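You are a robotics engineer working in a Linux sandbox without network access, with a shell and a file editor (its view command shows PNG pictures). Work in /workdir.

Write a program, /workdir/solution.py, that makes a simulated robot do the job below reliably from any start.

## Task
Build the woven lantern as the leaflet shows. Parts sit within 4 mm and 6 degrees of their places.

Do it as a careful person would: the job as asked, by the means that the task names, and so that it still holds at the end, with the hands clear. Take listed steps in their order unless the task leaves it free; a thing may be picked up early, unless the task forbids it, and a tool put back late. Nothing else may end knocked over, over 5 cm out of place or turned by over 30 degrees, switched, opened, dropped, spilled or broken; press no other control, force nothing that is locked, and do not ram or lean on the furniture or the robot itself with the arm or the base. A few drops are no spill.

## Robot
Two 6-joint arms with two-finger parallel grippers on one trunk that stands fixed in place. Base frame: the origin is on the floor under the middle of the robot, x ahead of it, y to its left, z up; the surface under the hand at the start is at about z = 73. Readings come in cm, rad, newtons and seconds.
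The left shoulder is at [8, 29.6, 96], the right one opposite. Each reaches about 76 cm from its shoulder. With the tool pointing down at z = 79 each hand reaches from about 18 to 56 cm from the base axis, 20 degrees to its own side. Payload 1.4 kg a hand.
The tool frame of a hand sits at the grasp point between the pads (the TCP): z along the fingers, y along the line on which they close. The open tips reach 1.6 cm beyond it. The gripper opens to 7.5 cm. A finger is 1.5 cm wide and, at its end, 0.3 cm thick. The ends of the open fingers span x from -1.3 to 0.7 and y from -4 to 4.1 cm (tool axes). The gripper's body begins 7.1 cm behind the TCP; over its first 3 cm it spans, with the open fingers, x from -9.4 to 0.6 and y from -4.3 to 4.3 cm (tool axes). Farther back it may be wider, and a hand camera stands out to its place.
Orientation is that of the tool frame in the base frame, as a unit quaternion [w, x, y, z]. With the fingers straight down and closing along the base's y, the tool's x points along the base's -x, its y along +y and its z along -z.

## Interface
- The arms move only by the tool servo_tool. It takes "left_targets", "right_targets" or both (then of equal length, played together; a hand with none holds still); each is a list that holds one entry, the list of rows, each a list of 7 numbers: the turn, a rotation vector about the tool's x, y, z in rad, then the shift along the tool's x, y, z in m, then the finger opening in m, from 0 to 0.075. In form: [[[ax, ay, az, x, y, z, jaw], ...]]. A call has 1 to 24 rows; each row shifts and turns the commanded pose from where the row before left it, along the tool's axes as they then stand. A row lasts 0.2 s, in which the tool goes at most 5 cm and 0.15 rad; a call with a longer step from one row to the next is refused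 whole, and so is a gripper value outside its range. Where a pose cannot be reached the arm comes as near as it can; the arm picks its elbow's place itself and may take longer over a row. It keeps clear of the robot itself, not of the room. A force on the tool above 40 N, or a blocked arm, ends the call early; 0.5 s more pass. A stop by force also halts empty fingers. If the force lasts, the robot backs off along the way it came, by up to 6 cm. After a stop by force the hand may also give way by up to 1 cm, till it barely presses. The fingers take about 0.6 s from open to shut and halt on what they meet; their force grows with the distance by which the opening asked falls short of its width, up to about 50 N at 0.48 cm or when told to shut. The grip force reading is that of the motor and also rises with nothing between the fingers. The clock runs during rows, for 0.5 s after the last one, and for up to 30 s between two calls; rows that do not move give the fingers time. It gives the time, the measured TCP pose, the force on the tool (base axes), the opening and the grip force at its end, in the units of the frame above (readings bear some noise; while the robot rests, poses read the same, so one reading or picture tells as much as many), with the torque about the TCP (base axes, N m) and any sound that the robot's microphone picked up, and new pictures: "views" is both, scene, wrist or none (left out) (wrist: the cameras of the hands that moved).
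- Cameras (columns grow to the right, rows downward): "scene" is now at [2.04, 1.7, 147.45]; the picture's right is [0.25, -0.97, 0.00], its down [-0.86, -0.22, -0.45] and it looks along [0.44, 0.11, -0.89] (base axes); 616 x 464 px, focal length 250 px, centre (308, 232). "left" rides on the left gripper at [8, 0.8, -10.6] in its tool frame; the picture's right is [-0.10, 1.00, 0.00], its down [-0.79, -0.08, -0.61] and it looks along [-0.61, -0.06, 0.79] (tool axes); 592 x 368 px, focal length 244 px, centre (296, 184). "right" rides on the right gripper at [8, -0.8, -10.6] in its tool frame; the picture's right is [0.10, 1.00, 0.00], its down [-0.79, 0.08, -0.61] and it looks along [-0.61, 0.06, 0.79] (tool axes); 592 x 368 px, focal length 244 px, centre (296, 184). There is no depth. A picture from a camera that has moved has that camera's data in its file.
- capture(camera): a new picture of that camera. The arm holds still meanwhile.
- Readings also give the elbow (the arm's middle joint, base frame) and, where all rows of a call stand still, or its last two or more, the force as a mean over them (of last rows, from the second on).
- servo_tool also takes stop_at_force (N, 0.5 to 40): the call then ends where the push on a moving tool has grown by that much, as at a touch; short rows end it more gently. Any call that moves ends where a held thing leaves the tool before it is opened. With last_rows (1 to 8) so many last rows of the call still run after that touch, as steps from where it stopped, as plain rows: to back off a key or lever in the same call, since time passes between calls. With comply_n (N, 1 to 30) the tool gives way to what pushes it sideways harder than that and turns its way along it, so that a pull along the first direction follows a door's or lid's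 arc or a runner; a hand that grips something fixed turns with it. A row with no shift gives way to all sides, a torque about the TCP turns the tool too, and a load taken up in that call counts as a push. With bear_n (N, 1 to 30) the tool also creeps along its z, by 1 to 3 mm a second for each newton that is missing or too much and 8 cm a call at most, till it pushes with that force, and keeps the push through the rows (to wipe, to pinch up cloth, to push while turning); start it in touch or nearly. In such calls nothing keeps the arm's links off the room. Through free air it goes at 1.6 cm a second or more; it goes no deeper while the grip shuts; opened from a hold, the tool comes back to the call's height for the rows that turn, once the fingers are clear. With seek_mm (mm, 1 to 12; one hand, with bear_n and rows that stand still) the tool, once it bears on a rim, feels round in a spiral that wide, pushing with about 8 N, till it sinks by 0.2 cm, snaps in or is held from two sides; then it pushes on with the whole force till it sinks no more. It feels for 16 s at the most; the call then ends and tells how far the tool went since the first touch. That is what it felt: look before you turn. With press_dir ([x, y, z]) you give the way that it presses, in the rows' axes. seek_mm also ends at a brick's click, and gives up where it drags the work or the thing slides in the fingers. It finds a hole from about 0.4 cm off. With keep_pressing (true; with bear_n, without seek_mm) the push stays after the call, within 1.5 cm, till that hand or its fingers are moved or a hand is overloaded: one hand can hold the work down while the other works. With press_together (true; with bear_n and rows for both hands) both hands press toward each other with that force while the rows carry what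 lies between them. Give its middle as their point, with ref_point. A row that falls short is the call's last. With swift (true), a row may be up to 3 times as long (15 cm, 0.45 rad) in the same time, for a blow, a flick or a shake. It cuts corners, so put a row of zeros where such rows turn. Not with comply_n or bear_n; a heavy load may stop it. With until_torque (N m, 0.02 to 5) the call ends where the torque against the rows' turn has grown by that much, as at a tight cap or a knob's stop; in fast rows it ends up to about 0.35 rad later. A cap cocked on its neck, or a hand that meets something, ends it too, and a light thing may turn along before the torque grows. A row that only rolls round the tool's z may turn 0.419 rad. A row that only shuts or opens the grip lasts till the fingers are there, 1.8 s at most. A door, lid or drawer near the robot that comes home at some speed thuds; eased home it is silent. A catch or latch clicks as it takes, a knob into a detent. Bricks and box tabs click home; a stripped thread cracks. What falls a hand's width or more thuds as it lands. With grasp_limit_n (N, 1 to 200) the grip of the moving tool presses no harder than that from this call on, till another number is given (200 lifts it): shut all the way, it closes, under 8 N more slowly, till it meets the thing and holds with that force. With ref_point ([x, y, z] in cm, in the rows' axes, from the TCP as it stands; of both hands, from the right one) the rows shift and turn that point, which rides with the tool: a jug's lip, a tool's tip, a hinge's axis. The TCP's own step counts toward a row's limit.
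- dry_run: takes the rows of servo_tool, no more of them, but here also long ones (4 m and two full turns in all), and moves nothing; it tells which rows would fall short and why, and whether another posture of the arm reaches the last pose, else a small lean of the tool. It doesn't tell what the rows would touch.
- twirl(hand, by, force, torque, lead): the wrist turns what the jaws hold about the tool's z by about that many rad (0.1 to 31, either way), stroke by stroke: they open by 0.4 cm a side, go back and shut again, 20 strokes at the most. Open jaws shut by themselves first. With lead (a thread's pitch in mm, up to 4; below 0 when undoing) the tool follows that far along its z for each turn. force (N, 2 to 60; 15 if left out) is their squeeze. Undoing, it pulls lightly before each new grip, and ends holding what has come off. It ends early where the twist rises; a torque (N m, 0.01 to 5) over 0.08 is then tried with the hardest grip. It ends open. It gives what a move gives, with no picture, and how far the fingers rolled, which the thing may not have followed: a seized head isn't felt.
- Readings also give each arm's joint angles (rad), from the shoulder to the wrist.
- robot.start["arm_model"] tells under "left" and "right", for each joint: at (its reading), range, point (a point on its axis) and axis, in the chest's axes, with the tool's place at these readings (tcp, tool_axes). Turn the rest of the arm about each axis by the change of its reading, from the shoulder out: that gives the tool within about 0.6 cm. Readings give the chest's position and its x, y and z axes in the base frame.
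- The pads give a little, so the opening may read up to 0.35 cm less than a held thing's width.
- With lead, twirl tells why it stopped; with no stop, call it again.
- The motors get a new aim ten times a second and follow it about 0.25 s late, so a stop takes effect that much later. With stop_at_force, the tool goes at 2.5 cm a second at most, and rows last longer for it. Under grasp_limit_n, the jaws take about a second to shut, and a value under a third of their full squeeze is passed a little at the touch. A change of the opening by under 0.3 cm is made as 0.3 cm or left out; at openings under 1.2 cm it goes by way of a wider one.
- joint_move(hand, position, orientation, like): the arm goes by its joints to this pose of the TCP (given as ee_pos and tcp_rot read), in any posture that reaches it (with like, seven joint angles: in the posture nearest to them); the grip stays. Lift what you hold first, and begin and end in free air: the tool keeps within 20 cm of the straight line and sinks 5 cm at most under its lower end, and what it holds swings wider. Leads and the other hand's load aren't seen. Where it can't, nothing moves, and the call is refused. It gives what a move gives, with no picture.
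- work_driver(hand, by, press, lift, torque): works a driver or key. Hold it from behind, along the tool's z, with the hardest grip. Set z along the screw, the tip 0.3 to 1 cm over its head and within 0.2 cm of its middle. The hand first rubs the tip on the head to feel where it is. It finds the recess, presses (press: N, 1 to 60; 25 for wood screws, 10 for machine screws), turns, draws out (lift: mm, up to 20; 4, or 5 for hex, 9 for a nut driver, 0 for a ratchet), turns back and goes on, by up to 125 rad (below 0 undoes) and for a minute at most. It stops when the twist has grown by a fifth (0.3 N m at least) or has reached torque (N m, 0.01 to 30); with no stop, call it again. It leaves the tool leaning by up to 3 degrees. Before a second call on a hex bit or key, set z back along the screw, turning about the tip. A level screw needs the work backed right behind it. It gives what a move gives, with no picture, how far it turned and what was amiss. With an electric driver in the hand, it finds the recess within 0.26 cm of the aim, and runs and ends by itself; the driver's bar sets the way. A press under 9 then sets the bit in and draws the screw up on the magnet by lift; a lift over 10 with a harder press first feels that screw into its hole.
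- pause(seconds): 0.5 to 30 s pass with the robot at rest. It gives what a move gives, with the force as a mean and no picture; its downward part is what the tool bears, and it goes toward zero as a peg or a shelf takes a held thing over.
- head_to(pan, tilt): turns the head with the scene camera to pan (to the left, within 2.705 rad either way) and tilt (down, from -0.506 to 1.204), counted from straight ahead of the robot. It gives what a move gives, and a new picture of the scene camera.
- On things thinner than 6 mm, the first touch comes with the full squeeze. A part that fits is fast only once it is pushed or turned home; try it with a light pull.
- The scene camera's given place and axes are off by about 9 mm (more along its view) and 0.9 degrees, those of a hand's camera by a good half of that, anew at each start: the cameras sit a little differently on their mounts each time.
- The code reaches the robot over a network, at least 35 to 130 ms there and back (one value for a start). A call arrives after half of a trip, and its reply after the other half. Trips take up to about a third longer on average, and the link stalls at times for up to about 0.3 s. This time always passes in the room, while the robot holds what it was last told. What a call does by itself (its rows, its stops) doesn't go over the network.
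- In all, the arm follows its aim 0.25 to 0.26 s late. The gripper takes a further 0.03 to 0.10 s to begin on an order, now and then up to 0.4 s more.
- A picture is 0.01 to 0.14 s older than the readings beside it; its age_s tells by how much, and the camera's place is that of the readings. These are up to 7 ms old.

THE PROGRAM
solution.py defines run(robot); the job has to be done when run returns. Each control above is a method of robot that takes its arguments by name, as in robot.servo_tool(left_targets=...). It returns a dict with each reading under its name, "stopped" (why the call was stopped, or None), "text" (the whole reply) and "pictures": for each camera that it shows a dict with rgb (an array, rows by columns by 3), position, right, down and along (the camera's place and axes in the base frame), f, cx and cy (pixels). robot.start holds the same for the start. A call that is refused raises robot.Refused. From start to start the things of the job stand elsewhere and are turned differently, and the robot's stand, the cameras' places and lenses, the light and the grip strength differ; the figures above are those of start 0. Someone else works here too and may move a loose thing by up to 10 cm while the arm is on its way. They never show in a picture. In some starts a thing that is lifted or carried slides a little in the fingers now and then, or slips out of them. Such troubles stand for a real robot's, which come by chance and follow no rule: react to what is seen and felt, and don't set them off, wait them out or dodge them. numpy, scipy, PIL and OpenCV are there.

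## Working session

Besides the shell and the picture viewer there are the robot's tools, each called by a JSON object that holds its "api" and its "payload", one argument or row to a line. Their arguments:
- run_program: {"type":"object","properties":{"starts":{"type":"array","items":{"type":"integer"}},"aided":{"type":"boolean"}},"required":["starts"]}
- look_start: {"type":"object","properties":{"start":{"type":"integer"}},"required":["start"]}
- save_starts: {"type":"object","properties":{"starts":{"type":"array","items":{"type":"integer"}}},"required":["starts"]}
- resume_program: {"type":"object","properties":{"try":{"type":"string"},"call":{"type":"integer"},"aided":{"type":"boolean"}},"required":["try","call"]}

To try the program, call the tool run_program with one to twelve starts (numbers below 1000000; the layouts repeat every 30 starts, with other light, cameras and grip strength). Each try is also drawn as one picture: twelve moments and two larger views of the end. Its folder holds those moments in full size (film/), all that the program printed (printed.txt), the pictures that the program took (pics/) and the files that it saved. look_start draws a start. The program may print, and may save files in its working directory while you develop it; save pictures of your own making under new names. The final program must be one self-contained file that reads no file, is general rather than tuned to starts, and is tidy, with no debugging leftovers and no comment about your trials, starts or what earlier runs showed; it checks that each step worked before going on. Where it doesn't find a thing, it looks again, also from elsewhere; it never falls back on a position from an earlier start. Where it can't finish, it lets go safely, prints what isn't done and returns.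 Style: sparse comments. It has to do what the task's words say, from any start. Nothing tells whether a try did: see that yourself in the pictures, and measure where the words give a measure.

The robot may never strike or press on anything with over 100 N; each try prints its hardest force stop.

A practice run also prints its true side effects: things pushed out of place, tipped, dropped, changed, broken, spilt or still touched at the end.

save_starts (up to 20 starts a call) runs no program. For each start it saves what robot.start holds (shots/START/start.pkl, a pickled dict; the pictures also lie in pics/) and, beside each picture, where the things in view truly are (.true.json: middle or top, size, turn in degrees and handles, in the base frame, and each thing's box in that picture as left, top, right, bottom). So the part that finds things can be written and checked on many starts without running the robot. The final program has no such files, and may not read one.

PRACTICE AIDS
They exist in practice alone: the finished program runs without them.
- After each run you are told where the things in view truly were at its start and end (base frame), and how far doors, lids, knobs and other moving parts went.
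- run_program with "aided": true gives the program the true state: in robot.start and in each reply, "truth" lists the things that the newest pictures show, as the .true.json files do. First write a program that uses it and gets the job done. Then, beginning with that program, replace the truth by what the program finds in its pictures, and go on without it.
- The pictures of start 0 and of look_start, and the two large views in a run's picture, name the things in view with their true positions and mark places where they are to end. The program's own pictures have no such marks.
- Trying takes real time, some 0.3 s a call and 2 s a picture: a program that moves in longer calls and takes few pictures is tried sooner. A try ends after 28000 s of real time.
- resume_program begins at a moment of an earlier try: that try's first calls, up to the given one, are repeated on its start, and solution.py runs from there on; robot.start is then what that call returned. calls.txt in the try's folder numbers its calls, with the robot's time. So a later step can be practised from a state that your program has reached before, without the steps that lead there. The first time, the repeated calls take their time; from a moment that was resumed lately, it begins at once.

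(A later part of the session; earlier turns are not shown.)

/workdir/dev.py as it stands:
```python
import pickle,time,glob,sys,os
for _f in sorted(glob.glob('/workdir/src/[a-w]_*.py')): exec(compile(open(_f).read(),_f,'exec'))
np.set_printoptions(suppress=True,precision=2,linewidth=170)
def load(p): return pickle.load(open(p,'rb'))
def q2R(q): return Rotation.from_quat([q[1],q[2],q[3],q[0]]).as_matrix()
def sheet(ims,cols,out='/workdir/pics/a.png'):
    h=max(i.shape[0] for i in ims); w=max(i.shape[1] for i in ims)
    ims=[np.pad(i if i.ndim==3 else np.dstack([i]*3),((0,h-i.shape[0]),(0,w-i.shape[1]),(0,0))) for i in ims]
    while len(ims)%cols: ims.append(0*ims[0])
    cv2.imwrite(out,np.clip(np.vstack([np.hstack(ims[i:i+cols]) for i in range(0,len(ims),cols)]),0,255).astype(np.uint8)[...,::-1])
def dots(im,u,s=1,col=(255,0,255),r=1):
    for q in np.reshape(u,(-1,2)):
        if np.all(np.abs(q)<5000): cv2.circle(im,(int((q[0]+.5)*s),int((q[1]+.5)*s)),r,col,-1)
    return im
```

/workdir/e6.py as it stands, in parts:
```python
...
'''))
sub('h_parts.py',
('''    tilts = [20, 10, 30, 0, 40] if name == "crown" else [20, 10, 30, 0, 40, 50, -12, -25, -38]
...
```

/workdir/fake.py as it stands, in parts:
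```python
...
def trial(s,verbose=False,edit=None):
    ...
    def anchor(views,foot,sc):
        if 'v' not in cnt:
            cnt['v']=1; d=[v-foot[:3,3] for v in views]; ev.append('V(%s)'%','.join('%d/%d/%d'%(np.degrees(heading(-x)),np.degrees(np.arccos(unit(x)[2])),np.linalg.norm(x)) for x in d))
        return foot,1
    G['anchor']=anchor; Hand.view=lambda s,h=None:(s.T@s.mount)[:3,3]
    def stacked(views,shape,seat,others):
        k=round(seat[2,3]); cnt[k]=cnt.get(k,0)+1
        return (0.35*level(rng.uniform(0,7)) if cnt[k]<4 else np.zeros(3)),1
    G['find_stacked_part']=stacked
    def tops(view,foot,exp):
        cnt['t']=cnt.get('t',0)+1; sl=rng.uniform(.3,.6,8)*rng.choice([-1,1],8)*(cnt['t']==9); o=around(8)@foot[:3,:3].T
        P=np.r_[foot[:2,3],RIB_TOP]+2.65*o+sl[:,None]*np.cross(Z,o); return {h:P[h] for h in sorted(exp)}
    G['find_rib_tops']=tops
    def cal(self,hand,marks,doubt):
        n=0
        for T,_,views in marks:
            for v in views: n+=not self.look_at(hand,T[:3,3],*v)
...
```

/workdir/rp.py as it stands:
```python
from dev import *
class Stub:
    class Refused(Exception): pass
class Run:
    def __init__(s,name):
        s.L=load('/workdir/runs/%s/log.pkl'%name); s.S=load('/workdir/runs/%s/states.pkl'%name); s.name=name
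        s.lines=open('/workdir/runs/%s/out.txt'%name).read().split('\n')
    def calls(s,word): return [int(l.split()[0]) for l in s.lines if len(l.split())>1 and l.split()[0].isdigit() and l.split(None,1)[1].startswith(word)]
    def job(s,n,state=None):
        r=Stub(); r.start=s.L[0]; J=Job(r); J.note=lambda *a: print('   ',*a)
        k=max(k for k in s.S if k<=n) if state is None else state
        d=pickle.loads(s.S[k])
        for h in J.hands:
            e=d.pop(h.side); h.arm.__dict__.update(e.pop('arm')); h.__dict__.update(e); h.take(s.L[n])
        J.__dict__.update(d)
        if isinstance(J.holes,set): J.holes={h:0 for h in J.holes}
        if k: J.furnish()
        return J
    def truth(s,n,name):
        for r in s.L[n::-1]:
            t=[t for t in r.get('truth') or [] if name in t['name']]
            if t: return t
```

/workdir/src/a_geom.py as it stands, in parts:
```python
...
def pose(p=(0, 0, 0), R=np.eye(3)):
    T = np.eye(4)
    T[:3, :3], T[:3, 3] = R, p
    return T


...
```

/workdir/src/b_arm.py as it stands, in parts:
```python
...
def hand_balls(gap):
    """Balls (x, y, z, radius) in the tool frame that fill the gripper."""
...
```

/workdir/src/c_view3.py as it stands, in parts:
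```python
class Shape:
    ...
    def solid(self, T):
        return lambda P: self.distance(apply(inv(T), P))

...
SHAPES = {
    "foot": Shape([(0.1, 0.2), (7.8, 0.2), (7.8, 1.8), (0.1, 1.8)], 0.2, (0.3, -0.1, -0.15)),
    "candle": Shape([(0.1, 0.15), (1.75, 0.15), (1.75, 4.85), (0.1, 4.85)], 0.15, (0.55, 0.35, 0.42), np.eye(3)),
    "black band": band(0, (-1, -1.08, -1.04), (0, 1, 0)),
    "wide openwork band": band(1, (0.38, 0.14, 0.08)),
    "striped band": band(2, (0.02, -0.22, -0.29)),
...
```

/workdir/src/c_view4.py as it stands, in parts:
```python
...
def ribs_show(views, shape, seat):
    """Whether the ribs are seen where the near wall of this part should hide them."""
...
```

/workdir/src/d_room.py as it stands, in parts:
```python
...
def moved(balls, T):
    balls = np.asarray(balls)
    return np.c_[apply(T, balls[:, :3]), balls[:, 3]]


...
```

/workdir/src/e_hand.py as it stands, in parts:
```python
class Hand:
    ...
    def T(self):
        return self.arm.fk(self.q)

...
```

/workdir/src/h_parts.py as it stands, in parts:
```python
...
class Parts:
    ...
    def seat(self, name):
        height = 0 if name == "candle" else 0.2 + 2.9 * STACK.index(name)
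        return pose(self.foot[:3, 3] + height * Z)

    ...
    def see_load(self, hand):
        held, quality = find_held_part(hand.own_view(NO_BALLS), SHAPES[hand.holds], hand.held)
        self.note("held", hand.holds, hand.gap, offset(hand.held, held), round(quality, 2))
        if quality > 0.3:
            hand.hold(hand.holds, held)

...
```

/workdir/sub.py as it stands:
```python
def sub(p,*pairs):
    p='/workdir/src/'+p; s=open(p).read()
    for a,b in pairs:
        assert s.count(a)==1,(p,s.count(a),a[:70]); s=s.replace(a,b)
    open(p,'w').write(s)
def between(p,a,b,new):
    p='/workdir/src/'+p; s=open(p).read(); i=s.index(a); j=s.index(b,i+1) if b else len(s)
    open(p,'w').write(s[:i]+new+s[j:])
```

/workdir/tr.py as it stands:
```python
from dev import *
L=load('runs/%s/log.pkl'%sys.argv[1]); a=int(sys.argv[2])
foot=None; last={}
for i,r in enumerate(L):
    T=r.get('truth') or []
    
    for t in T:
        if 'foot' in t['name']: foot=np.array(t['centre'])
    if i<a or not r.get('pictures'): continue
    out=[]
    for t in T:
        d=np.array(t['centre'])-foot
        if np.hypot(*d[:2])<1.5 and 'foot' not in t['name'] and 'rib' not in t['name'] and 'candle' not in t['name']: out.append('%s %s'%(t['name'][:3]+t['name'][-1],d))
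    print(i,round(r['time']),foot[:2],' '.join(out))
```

```bash
cd /workdir && cat > q.py <<'E'
from sub import *
sub('h_parts.py',('''            if quality > 0.3:
                offsets[name] = off * [1, 1, 0]''','''            if quality > 0.3 and not ribs_show(views, SHAPES[name], self.seat(name)):
                offsets[name] = off * [1, 1, 0]'''))
E
python3 q.py; sed -i "s/    G\['find_stacked_part'\]=stacked/    G['find_stacked_part']=stacked; G['ribs_show']=lambda *a:False/" fake.py
python3 tr.py 037_start100 325 | cut -c1-150 | head -60; grep -E "^(3[3-9]|40)[0-9] (   stack|anchor|push|off|held)" runs/037_start100/out.txt | cut -c1-120
```

```text
326 599 [44.9 13. ] 
327 602 [44.9 13. ] 
332 607 [44.9 13. ] 
333 613 [44.9 13. ] blad [-0.4  0.1 20. ]
339 623 [44.9 13. ] blad [-0.2  0.   2.2]
340 627 [44.9 13. ] blad [-0.2  0.   2.2]
341 636 [44.9 13. ] blad [-0.2  0.   2.2]
342 638 [44.9 13. ] blad [-0.2  0.   2.2]
347 644 [44.9 13. ] blad [-0.2  0.   2.2]
348 649 [44.9 13. ] blad [-0.2  0.   2.2] widd [-0.2 -0.1 20. ]
354 658 [44.9 13. ] blad [-0.2  0.   2.2] widd [ 0.3 -0.1  5.1]
355 662 [44.9 13. ] blad [-0.2  0.   2.2] widd [ 0.3 -0.1  5.1]
362 678 [44.9 13. ] blad [-0.2  0.1  2.2] widd [0.1 0.3 5.1]
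363 683 [44.9 13. ] blad [-0.2  0.1  2.2] widd [0.1 0.3 5.1]
372 699 [44.9 13. ] blad [-0.2  0.1  2.2] widd [0.  0.  5.1]
373 703 [44.9 13. ] blad [-0.2  0.1  2.2] widd [0.  0.  5.1]
374 712 [44.9 13. ] blad [-0.2  0.1  2.2] widd [0.  0.  5.1]
375 716 [44.9 13. ] blad [-0.2  0.1  2.2] widd [0.  0.  5.1]
376 720 [44.9 13. ] blad [-0.2  0.1  2.2] widd [0.  0.  5.1]
381 726 [44.9 13. ] blad [-0.2  0.1  2.2] widd [0.  0.  5.1]
382 731 [44.9 13. ] blad [-0.2  0.1  2.2] widd [0.  0.  5.1] strd [-0.3 -0.3 19.9]
392 744 [44.9 13. ] blad [-0.2  0.1  2.1] widd [0.  0.  5.1] strd [ 0.  -0.2  8. ]
393 748 [44.9 13. ] blad [-0.2  0.1  2.1] widd [0.  0.  5.1] strd [ 0.  -0.2  8. ]
401 763 [44.9 13. ] blad [-0.2  0.1  2.1] widd [0.  0.  5.1] strd [0. 0. 8.]
402 767 [44.9 13. ] blad [-0.2  0.1  2.1] widd [0.  0.  5.1] strd [0. 0. 8.]
403 777 [44.9 13. ] blad [-0.2  0.1  2.1] widd [0.  0.  5.1] strd [0. 0. 8.]
404 780 [44.9 13. ] blad [-0.2  0.1  2.1] widd [0.  0.  5.1] strd [0. 0. 8.]
409 786 [44.9 13. ] blad [-0.2  0.1  2.1] widd [0.  0.  5.1] strd [0. 0. 8.]
410 791 [44.9 13. ] blad [-0.2  0.1  2.1] widd [0.  0.  5.1] strd [0. 0. 8.] nard [-0.5 -0.3 20.3]
416 801 [44.9 13. ] blad [-0.2  0.1  2.1] widd [0.  0.  5.1] strd [0. 0. 8.] nard [-0.2 -0.5 10.9]
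417 805 [44.9 13. ] blad [-0.2  0.1  2.1] widd [0.  0.  5.1] strd [0. 0. 8.] nard [-0.2 -0.5 10.9]
423 819 [44.9 13. ] blad [-0.2  0.1  2.1] widd [0.  0.  5.1] strd [0. 0. 8.] nard [-0.2 -0.5 10.9]
424 826 [44.9 13. ] blad [-0.2  0.1  2.1] widd [0.  0.  5.1] strd [0. 0. 8.] nard [-0.2 -0.5 10.9]
425 829 [44.9 13. ] blad [-0.2  0.1  2.1] widd [0.  0.  5.1] strd [0. 0. 8.] nard [-0.2 -0.5 10.9]
426 833 [44.9 13. ] blad [-0.2  0.1  2.1] widd [0.  0.  5.1] strd [0. 0. 8.] nard [-0.2 -0.5 10.9]
427 837 [44.9 13. ] blad [-0.2  0.1  2.1] widd [0.  0.  5.1] strd [0. 0. 8.] nard [-0.2 -0.5 10.9]
428 841 [44.9 13. ] blad [-0.2  0.1  2.1] widd [0.  0.  5.1] strd [0. 0. 8.] nard [-0.2 -0.5 10.9]
431 860 [44.9 13. ] blad [-0.2  0.1  2.1] widd [0.  0.  5.1] strd [0. 0. 8.] nard [-0.2 -0.5 10.9]
432 863 [44.9 13. ] blad [-0.2  0.1  2.1] widd [0.  0.  5.1] strd [0. 0. 8.] nard [-0.2 -0.5 10.9]
433 865 [44.9 13. ] blad [-0.2  0.1  2.1] widd [0.  0.  5.1] strd [0. 0. 8.] nard [-0.2 -0.5 10.9]
435 872 [44.9 13. ] blad [-0.2  0.1  2.1] widd [0.  0.  5.1] strd [0. 0. 8.] nard [-0.2 -0.5 10.9]
436 875 [44.9 13. ] blad [-0.2  0.1  2.1] widd [0.  0.  5.1] strd [0. 0. 8.] nard [-0.2 -0.5 10.9]
437 878 [44.9 13. ] blad [-0.2  0.1  2.1] widd [0.  0.  5.1] strd [0. 0. 8.] nard [-0.2 -0.5 10.9]
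438 885 [44.9 13. ] blad [-0.2  0.1  2.1] widd [0.  0.  5.1] strd [0. 0. 8.] nard [-0.2 -0.5 10.9]
440 892 [44.9 13. ] blad [-0.2  0.1  2.1] widd [0.  0.  5.1] strd [0. 0. 8.] nard [-0.2 -0.5 10.9]
441 896 [44.9 13. ] blad [-0.2  0.1  2.1] widd [0.  0.  5.1] strd [0. 0. 8.] nard [-0.2 -0.5 10.9]
442 901 [44.9 13. ] blad [-0.2  0.1  2.1] widd [0.  0.  5.1] strd [0. 0. 8.] nard [-0.2 -0.5 10.9]
443 907 [44.9 13. ] blad [-0.2  0.1  2.1] widd [0.  0.  5.1] strd [0. 0. 8.] nard [-0.2 -0.5 10.9]
444 910 [44.9 13. ] blad [-0.2  0.1  2.1] widd [0.  0.  5.1] strd [0. 0. 8.] nard [-0.2 -0.5 10.9]
445 915 [44.9 13. ] blad [-0.2  0.1  2.1] widd [0.  0.  5.1] strd [0. 0. 8.] nard [-0.2 -0.5 10.9]
446 918 [44.9 13. ] blad [-0.2  0.1  2.1] widd [0.  0.  5.1] strd [0. 0. 8.] nard [-0.2 -0.5 10.9]
447 922 [44.9 13. ] blad [-0.2  0.1  2.1] widd [0.  0.  5.1] strd [0. 0. 8.] nard [-0.2 -0.5 10.9]
449 931 [44.9 13. ] blad [-0.2  0.1  2.1] widd [0.  0.  5.1] strd [0. 0. 8.] nard [-0.2 -0.5 10.9]
450 934 [44.9 13. ] blad [-0.2  0.1  2.1] widd [0.  0.  5.1] strd [0. 0. 8.] nard [-0.2 -0.5 10.9]
451 936 [44.9 13. ] blad [-0.2  0.1  2.1] widd [0.  0.  5.1] strd [0. 0. 8.] nard [-0.2 -0.5 10.9]
453 944 [44.9 13. ] blad [-0.2  0.1  2.1] widd [0.  0.  5.1] strd [0. 0. 8.] nard [-0.2 -0.5 10.9]
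454 947 [44.9 13. ] blad [-0.2  0.1  2.1] widd [0.  0.  5.1] strd [0. 0. 8.] nard [-0.2 -0.5 10.9]
455 950 [44.9 13. ] blad [-0.2  0.1  2.1] widd [0.  0.  5.1] strd [0. 0. 8.] nard [-0.2 -0.5 10.9]
460 960 [44.9 13. ] blad [-0.2  0.1  2.1] widd [0.  0.  5.1] strd [0. 0. 8.] nard [-0.2 -0.5 10.9]
461 967 [44.9 13. ] blad [-0.2  0.1  2.1] widd [0.  0.  5.1] strd [0. 0. 8.] nard [-0.2 -0.5 10.9]
332 held black band 0.42 [-0.02 -0.01  0.01  0.03 -0.09  0.25] 0.8
333 held black band 0.42 [ 0.    0.01 -0.    0.07  0.   -0.15] 0.75
336 off [ 0.   -0.03 -0.04]
340 anchor [ 0.19 -0.05] 0.75
340    stack black band [-0.42  0.05] 0.69
347 held wide openwork band 0.49 [-0.01  0.01  0.    0.21 -0.01 -0.19] 0.81
348 held wide openwork band 0.49 [ 0.01 -0.   -0.   -0.    0.02  0.09] 0.33
351 off [-0.03 -0.08 -0.04]
355 anchor [-0.07  0.05] 0.75
355    stack black band [-0.21  0.04] 0.65
355    stack wide openwork band [ 0.25 -0.18] 0.73
355 push wide openwork band [ 0.81 -0.59] 0.15 0.94
363 anchor [ 0.01 -0.11] 0.73
363    stack black band [-0.02 -0.46] 0.45
363    stack wide openwork band [0.08 0.24] 0.68
363 push wide openwork band [0.33 0.94] 0.15 1.02
373 anchor [-0.02 -0.07] 0.7
373    stack black band [-0.42  0.27] 0.55
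373    stack wide openwork band [ 0.03 -0.01] 0.8
381 held striped band 0.49 [ 0.02 -0.01 -0.01  0.18  0.03 -0.11] 0.85
382 held striped band 0.49 [ 0.   -0.   -0.    0.03  0.04 -0.02] 0.4
389 off [0.09 0.01 0.04]
393 anchor [0.   0.13] 0.77
393    stack black band [-0.32  0.1 ] 0.67
393    stack wide openwork band [ 0.07 -0.07] 0.84
393    stack striped band [ 0.01 -0.27] 0.6
393 push striped band [ 0.03 -1.  ] 0.15 0.94
402 anchor [-0.01 -0.2 ] 0.67
402    stack black band [-0.3   0.17] 0.57
402    stack wide openwork band [0.06 0.02] 0.87
402    stack striped band [-0.01  0.01] 0.65
409 held narrow openwork band 0.49 [ 0.01 -0.   -0.    0.1   0.08 -0.17] 0.91
```

```bash
cd /workdir && cat > tf.py <<'E'
# foot movement + large forces in a run
from rp import *
np.set_printoptions(precision=2,suppress=True,linewidth=200)
for name in sys.argv[1:]:
    R=Run(name); last=None; print(name)
    for n,r in enumerate(R.L):
        f=[x for x in r.get('truth') or [] if 'foot' in x['name']]
        ctx=lambda:[l[:60] for l in R.lines if l.startswith('%d '%n)][:1] or ['after '+l[:50] for l in R.lines if l.split() and l.split()[0].isdigit() and int(l.split()[0])<n][-1:]
        if f:
            v=np.r_[f[0]['centre'][:2],f[0]['yaw']/10,f[0]['tilt']/10]
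            if last is not None and np.abs(v-last).max()>0.06: print(' ',n,'foot',v,ctx())
            last=v
        for s in ('left','right'):
            F=r.get(s+'_contact_force')
            if F and np.linalg.norm(F)>9: print(' ',n,s,'force',F,ctx())
E
python3 tf.py 037_start100 037_start113 036_start104
```

```text
037_start100
  27 foot [44.7 13.1  0.1  0. ] ['27    in -0.53 -0.32 [ 0.04 -0.06  0.  ] 6.1']
  41 foot [44.9 13.   0.1  0. ] ['41    in -1.35 -1.18 [ 0.06 -0.09  0.  ] 10.3']
  41 left force [-5.2, 2.1, 10.3] ['41    in -1.35 -1.18 [ 0.06 -0.09  0.  ] 10.3']
  42 left force [-3.9, 1.3, 8.1] ['after 41    in -1.35 -1.18 [ 0.06 -0.09  0.  ] 10.3']
037_start113
036_start104
  171 left force [-1.4, 0.8, 10.9] ['171    in -1.81 -1.57 [-0.09  0.06 -0.01] 11.0']
  318 left force [0.1, -1.1, 12.6] ['318    in -1.71 -1.48 [-0.06  0.18  0.03] 12.6']
  365 left force [2.7, 4.3, 13.5] ['after 363 pick left black band [-0.24 -0.44 -0.04] 0.57 ']
  366 left force [3.9, 6.1, 18.7] ['after 363 pick left black band [-0.24 -0.44 -0.04] 0.57 ']
  367 left force [4.2, 6.2, 21.0] ['after 363 pick left black band [-0.24 -0.44 -0.04] 0.57 ']
  368 left force [2.8, 3.9, 23.8] ['after 363 pick left black band [-0.24 -0.44 -0.04] 0.57 ']
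  369 left force [2.6, 4.8, 27.6] ['after 363 pick left black band [-0.24 -0.44 -0.04] 0.57 ']
  370 left force [-1.3, 3.1, 21.7] ['after 363 pick left black band [-0.24 -0.44 -0.04] 0.57 ']
```

```bash
cd /workdir && awk '$1>=10 && $1<=46' runs/037_start100/out.txt | cut -c1-130; awk '$1>=361 && $1<=373' runs/036_start104/out.txt | cut -c1-150; cat > q.py <<'E'
from rp import *
np.set_printoptions(precision=2,suppress=True,linewidth=200)
R=Run('036_start104')
for n in range(363,372):
    J=R.job(n); h=J.left; T=h.T; b=moved(hand_balls(h.gap),T); t=R.truth(n,'black lantern band')[0]
    band=pose([*t['centre'][:2],73]); d=SHAPES['black band'].solid(band)(b[:,:3])-b[:,3]
    print(n,T[:3,3],h.gap,h.force,'lowest',(b[:,2]-b[:,3]).min(),'band',d.min().round(2),hand_balls(h.gap)[d.argmin()],t['centre'],t['tilt'])
sheet([R.L[n]['pictures']['left']['rgb'] for n in (363,371)],2)
E
python3 q.py
```

```text
10 sight left 1 [-0.01 -0.   -0.   -0.22 -0.16  0.16] 0.6916666666666667
10 zero [ 0.04 -0.12 -0.02 -3.63  0.23  1.49] [-1.15  0.71 -0.09] 0.7046525142501602
10 bearings [45.26 13.65 75.  ] [43.51 -7.67 76.45] [1.26 1.25 0.  ] ['wide openwork band', 'narrow openwork band', 'striped band'
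10 STEP add_candle
11 locate left candle [ 0.65 -0.18  0.07] 0.9499016051942653
12 pick left candle [-0.1  -0.37 -0.02] 0.94 -46.646694878203085 40.00000000000001
16 held candle 3.67 [ 0.    0.   -0.    0.    0.06 -0.05] 0.95
18 held candle 3.67 [ 0.    0.   -0.    0.   -0.    0.02] 0.9
18 ring [-0.   -0.    0.    0.08 -0.08 -0.  ] 0.88
20    in 1.07 0.95 [-0.31  0.09  0.  ] 1.0
21    in 1.07 1.05 [-0.09  0.07  0.  ] 0.0
22    in 0.72 0.67 [-0.05 -0.02  0.  ] -0.3
23    in 0.47 0.34 [-0.03  0.07  0.  ] -0.7
24    in 0.22 0.08 [-0.02 -0.03  0.  ] 0.4
25    in -0.03 0.01 [ 0.21 -0.06  0.  ] 0.5
26    in -0.28 -0.22 [0.05 0.03 0.  ] 0.3
27    in -0.53 -0.32 [ 0.04 -0.06  0.  ] 6.1
29 held candle 3.67 [ 0. -0. -0. -0. -0. -0.] 0.82
29 ring [ 0.   -0.    0.    0.02 -0.09 -0.06] 0.88
31    in 1.1 1.21 [-0.01 -0.    0.  ] 0.0
32    in 0.75 0.85 [-0.07  0.02  0.  ] 0.1
33    in 0.4 0.38 [-0.11 -0.05  0.  ] 0.6
34    in 0.15 0.17 [-0.09  0.13  0.  ] 0.5
35    in 0.15 0.04 [-0.16  0.06  0.  ] -0.4
36    in -0.1 -0.07 [-0.02  0.    0.  ] 0.1
37    in -0.35 -0.28 [0.05 0.07 0.  ] 1.5
38    in -0.6 -0.6 [-0.03  0.    0.  ] 0.8
39    in -0.85 -0.93 [-0.02  0.    0.  ] -0.4
40    in -1.1 -1.04 [0.03 0.08 0.  ] 1.5
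41    in -1.35 -1.18 [ 0.06 -0.09  0.  ] 10.3
44 candle [-0.23  0.09  0.11] 0.38
45 candle [ 0.05 -0.11  0.12] 0.68
45 STEP add_rib
46 rack left 3 [ 0.03  0.1  18.1 ] 1.6054359207997093
361 count [0, 1, 2, 3, 4, 5, 6, 7] [-0.4  -0.8  -0.53 -0.05  0.62  0.8   0.87  0.06]
361 STEP add_ring black band
362 locate left black band [-0.61  1.81 -0.06] 0.7241942768511564
363 pick left black band [-0.24 -0.44 -0.04] 0.57 62.610584262352496 -37.32303740647059
371 held black band 0.4 [ 0.02  0.01  0.01  0.22 -0.19  0.02] 0.26
372 held black band 0.4 [ 0.   -0.    0.    0.18 -0.19  0.11] 0.27
372 slide black band 8.0
363 [28.65 47.16 79.99] 3.04 [-1.2 -0.1  0.7] lowest 78.0796667267181 band 2.84 [-4.45  2.24 -3.2   0.72] [23.4, 49.7, 74.5] 0
364 [28.2  46.52 79.44] 3.04 [ 1.5  1.1 -1.4] lowest 77.53604768522604 band 2.14 [-5.58  2.44 -4.2   0.92] [23.4, 49.7, 74.5] 0
365 [28.28 46.47 76.71] 3.04 [ 2.7  4.3 13.5] lowest 74.75793103918345 band -0.4 [-4.45  2.24 -3.2   0.72] [23.4, 49.7, 74.5] 0
366 [28.18 46.35 76.65] 3.0 [ 3.9  6.1 18.7] lowest 74.47234605687485 band -0.61 [-5.58  2.42 -4.2   0.92] [23.4, 49.7, 74.5] 0
367 [27.97 46.21 76.63] 3.0 [ 4.2  6.2 21. ] lowest 74.35641950761182 band -0.58 [-5.58  2.42 -4.2   0.92] [23.2, 49.3, 74.5] 0
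368 [28.04 46.14 76.57] 3.0 [ 2.8  3.9 23.8] lowest 74.314417596597 band -0.55 [-5.58  2.42 -4.2   0.92] [23.2, 49.3, 74.5] 0
369 [28.   46.22 76.54] 3.0 [ 2.6  4.8 27.6] lowest 74.32042837627361 band -0.53 [-5.58  2.42 -4.2   0.92] [23.2, 49.3, 74.5] 0
370 [27.65 46.08 76.48] 0.59 [-1.3  3.1 21.7] lowest 74.3917287389453 band -0.74 [-4.45  1.01 -3.2   0.72] [23.2, 49.5, 74.5] 0
371 [27.76 45.99 80.43] 0.4 [ 0.8  0.4 -1.4] lowest 78.43387266853375 band 3.0 [-0.65  0.37  1.35  0.17] [23.0, 49.1, 78.0] 2
```

View /workdir/pics/a.png

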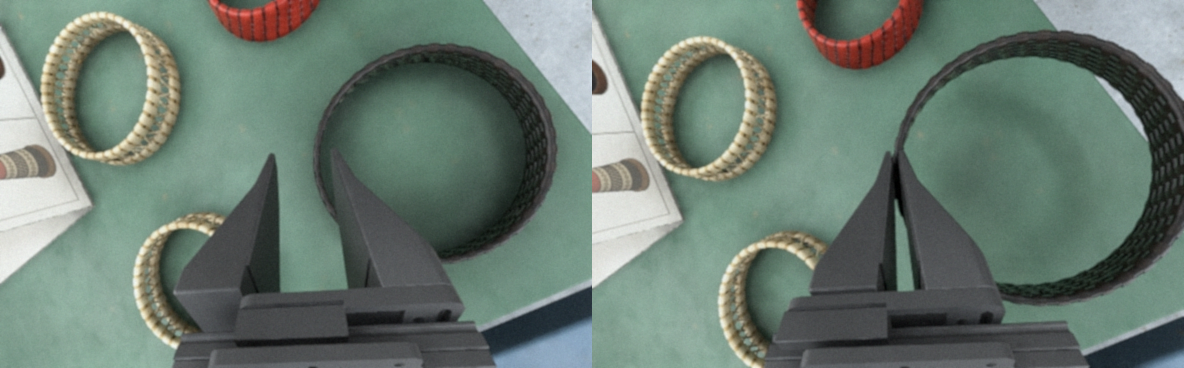

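```bash
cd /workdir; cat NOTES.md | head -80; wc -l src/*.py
```

```text
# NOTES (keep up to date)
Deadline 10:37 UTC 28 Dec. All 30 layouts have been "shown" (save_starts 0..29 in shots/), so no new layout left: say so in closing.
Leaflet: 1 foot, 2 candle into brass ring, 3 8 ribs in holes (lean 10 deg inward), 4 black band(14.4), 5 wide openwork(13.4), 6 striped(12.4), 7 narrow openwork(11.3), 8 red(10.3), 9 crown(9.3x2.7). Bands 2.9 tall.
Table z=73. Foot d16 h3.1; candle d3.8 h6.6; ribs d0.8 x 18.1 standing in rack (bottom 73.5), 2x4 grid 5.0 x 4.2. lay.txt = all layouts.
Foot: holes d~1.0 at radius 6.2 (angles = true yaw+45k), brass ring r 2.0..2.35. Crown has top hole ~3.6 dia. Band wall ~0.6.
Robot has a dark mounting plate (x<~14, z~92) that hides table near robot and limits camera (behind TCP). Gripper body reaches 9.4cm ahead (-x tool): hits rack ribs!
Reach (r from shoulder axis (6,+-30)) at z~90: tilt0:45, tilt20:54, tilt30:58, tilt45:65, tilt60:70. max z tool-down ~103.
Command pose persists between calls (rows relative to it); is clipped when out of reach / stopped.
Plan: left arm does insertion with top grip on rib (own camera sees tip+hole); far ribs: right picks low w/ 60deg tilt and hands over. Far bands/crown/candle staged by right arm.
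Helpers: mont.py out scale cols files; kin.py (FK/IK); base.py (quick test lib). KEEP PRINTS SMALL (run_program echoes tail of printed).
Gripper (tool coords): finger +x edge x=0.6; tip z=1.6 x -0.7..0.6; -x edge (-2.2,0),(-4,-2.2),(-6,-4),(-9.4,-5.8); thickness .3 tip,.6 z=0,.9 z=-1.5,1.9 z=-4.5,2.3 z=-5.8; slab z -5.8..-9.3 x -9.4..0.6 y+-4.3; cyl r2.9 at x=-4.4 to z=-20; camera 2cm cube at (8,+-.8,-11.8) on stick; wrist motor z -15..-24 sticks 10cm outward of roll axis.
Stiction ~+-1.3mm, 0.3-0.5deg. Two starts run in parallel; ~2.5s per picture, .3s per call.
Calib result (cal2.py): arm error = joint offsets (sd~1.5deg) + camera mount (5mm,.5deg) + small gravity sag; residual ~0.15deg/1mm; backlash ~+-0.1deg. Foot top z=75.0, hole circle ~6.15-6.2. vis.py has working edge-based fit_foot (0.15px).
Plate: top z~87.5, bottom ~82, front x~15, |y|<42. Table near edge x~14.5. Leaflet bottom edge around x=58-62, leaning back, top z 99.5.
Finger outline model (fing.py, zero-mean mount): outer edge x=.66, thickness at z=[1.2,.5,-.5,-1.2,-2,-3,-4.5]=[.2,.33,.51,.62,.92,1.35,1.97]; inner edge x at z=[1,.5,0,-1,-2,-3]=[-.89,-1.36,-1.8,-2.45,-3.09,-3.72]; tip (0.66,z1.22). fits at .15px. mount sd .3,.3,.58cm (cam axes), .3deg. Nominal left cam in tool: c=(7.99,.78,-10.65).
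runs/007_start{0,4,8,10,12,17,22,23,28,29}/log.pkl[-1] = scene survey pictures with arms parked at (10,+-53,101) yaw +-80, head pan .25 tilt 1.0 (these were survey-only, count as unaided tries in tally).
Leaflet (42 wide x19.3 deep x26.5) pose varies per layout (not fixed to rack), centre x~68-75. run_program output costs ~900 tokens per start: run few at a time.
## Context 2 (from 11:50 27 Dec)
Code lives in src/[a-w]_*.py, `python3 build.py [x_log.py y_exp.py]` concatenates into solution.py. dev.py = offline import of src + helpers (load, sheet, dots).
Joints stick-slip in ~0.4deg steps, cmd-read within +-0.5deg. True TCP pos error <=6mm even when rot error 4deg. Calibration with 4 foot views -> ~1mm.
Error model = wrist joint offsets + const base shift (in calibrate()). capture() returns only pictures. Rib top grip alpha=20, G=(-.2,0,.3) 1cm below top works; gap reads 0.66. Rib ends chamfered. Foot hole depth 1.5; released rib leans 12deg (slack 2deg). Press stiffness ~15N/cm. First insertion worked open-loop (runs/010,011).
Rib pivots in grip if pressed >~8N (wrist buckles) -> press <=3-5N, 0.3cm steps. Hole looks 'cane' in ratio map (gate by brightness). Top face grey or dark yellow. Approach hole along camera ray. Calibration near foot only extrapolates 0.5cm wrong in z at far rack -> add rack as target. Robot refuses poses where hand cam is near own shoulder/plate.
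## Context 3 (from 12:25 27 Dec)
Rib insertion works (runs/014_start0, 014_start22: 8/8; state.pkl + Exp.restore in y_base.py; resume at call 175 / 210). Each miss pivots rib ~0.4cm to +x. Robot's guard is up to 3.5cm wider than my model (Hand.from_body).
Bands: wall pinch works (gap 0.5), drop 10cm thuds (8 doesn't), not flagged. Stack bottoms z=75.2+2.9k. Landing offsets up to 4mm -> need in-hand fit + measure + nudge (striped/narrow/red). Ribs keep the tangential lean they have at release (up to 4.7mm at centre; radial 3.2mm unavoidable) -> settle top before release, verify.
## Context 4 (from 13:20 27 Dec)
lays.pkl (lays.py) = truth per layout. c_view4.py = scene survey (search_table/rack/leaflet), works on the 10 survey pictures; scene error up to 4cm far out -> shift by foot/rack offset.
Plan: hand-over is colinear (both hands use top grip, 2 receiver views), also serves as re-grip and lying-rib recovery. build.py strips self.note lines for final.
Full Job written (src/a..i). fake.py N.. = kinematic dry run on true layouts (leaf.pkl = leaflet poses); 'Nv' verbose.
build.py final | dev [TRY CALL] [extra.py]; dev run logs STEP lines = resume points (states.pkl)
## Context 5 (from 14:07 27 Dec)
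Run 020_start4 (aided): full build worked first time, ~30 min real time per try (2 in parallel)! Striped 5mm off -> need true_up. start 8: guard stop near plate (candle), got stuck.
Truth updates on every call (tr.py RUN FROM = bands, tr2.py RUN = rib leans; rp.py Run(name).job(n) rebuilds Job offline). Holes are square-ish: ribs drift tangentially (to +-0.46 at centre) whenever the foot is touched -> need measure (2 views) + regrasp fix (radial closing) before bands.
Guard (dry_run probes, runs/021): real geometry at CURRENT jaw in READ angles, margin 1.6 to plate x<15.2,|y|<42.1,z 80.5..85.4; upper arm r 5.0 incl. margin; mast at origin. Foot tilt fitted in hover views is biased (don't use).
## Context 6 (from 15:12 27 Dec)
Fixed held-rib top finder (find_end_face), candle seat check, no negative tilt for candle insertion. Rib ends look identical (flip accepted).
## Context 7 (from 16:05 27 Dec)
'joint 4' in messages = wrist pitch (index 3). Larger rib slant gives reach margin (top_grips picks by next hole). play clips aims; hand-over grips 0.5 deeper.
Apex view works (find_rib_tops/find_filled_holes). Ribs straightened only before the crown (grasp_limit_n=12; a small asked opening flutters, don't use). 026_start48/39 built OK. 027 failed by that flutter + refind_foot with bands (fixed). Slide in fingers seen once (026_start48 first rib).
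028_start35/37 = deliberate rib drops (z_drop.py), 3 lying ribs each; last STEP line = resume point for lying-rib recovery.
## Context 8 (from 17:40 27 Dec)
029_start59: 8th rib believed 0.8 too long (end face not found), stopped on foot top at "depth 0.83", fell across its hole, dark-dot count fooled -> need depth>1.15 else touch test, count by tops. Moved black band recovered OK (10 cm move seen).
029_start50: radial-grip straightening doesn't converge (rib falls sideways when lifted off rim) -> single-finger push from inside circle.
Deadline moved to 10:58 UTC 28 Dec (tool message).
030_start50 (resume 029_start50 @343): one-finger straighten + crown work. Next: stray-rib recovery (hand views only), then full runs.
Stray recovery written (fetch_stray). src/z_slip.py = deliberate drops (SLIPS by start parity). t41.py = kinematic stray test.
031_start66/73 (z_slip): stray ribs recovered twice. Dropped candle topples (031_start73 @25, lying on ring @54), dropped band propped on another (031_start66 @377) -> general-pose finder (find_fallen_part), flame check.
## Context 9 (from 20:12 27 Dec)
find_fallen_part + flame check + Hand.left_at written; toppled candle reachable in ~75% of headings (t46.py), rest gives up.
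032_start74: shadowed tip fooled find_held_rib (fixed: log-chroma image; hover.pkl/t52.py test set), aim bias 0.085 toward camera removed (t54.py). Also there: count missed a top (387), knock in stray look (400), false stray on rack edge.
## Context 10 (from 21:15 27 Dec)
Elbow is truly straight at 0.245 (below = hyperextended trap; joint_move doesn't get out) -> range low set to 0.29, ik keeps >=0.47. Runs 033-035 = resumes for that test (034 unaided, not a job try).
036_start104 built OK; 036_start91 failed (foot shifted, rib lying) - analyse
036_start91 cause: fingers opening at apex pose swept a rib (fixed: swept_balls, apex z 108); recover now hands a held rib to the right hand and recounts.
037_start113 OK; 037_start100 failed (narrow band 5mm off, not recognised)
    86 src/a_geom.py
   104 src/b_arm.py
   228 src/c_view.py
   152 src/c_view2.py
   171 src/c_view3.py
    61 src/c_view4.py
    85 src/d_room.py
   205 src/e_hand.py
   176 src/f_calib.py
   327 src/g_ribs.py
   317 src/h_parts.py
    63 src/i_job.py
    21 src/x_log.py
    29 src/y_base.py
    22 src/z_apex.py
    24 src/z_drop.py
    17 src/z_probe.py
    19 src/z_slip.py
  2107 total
```

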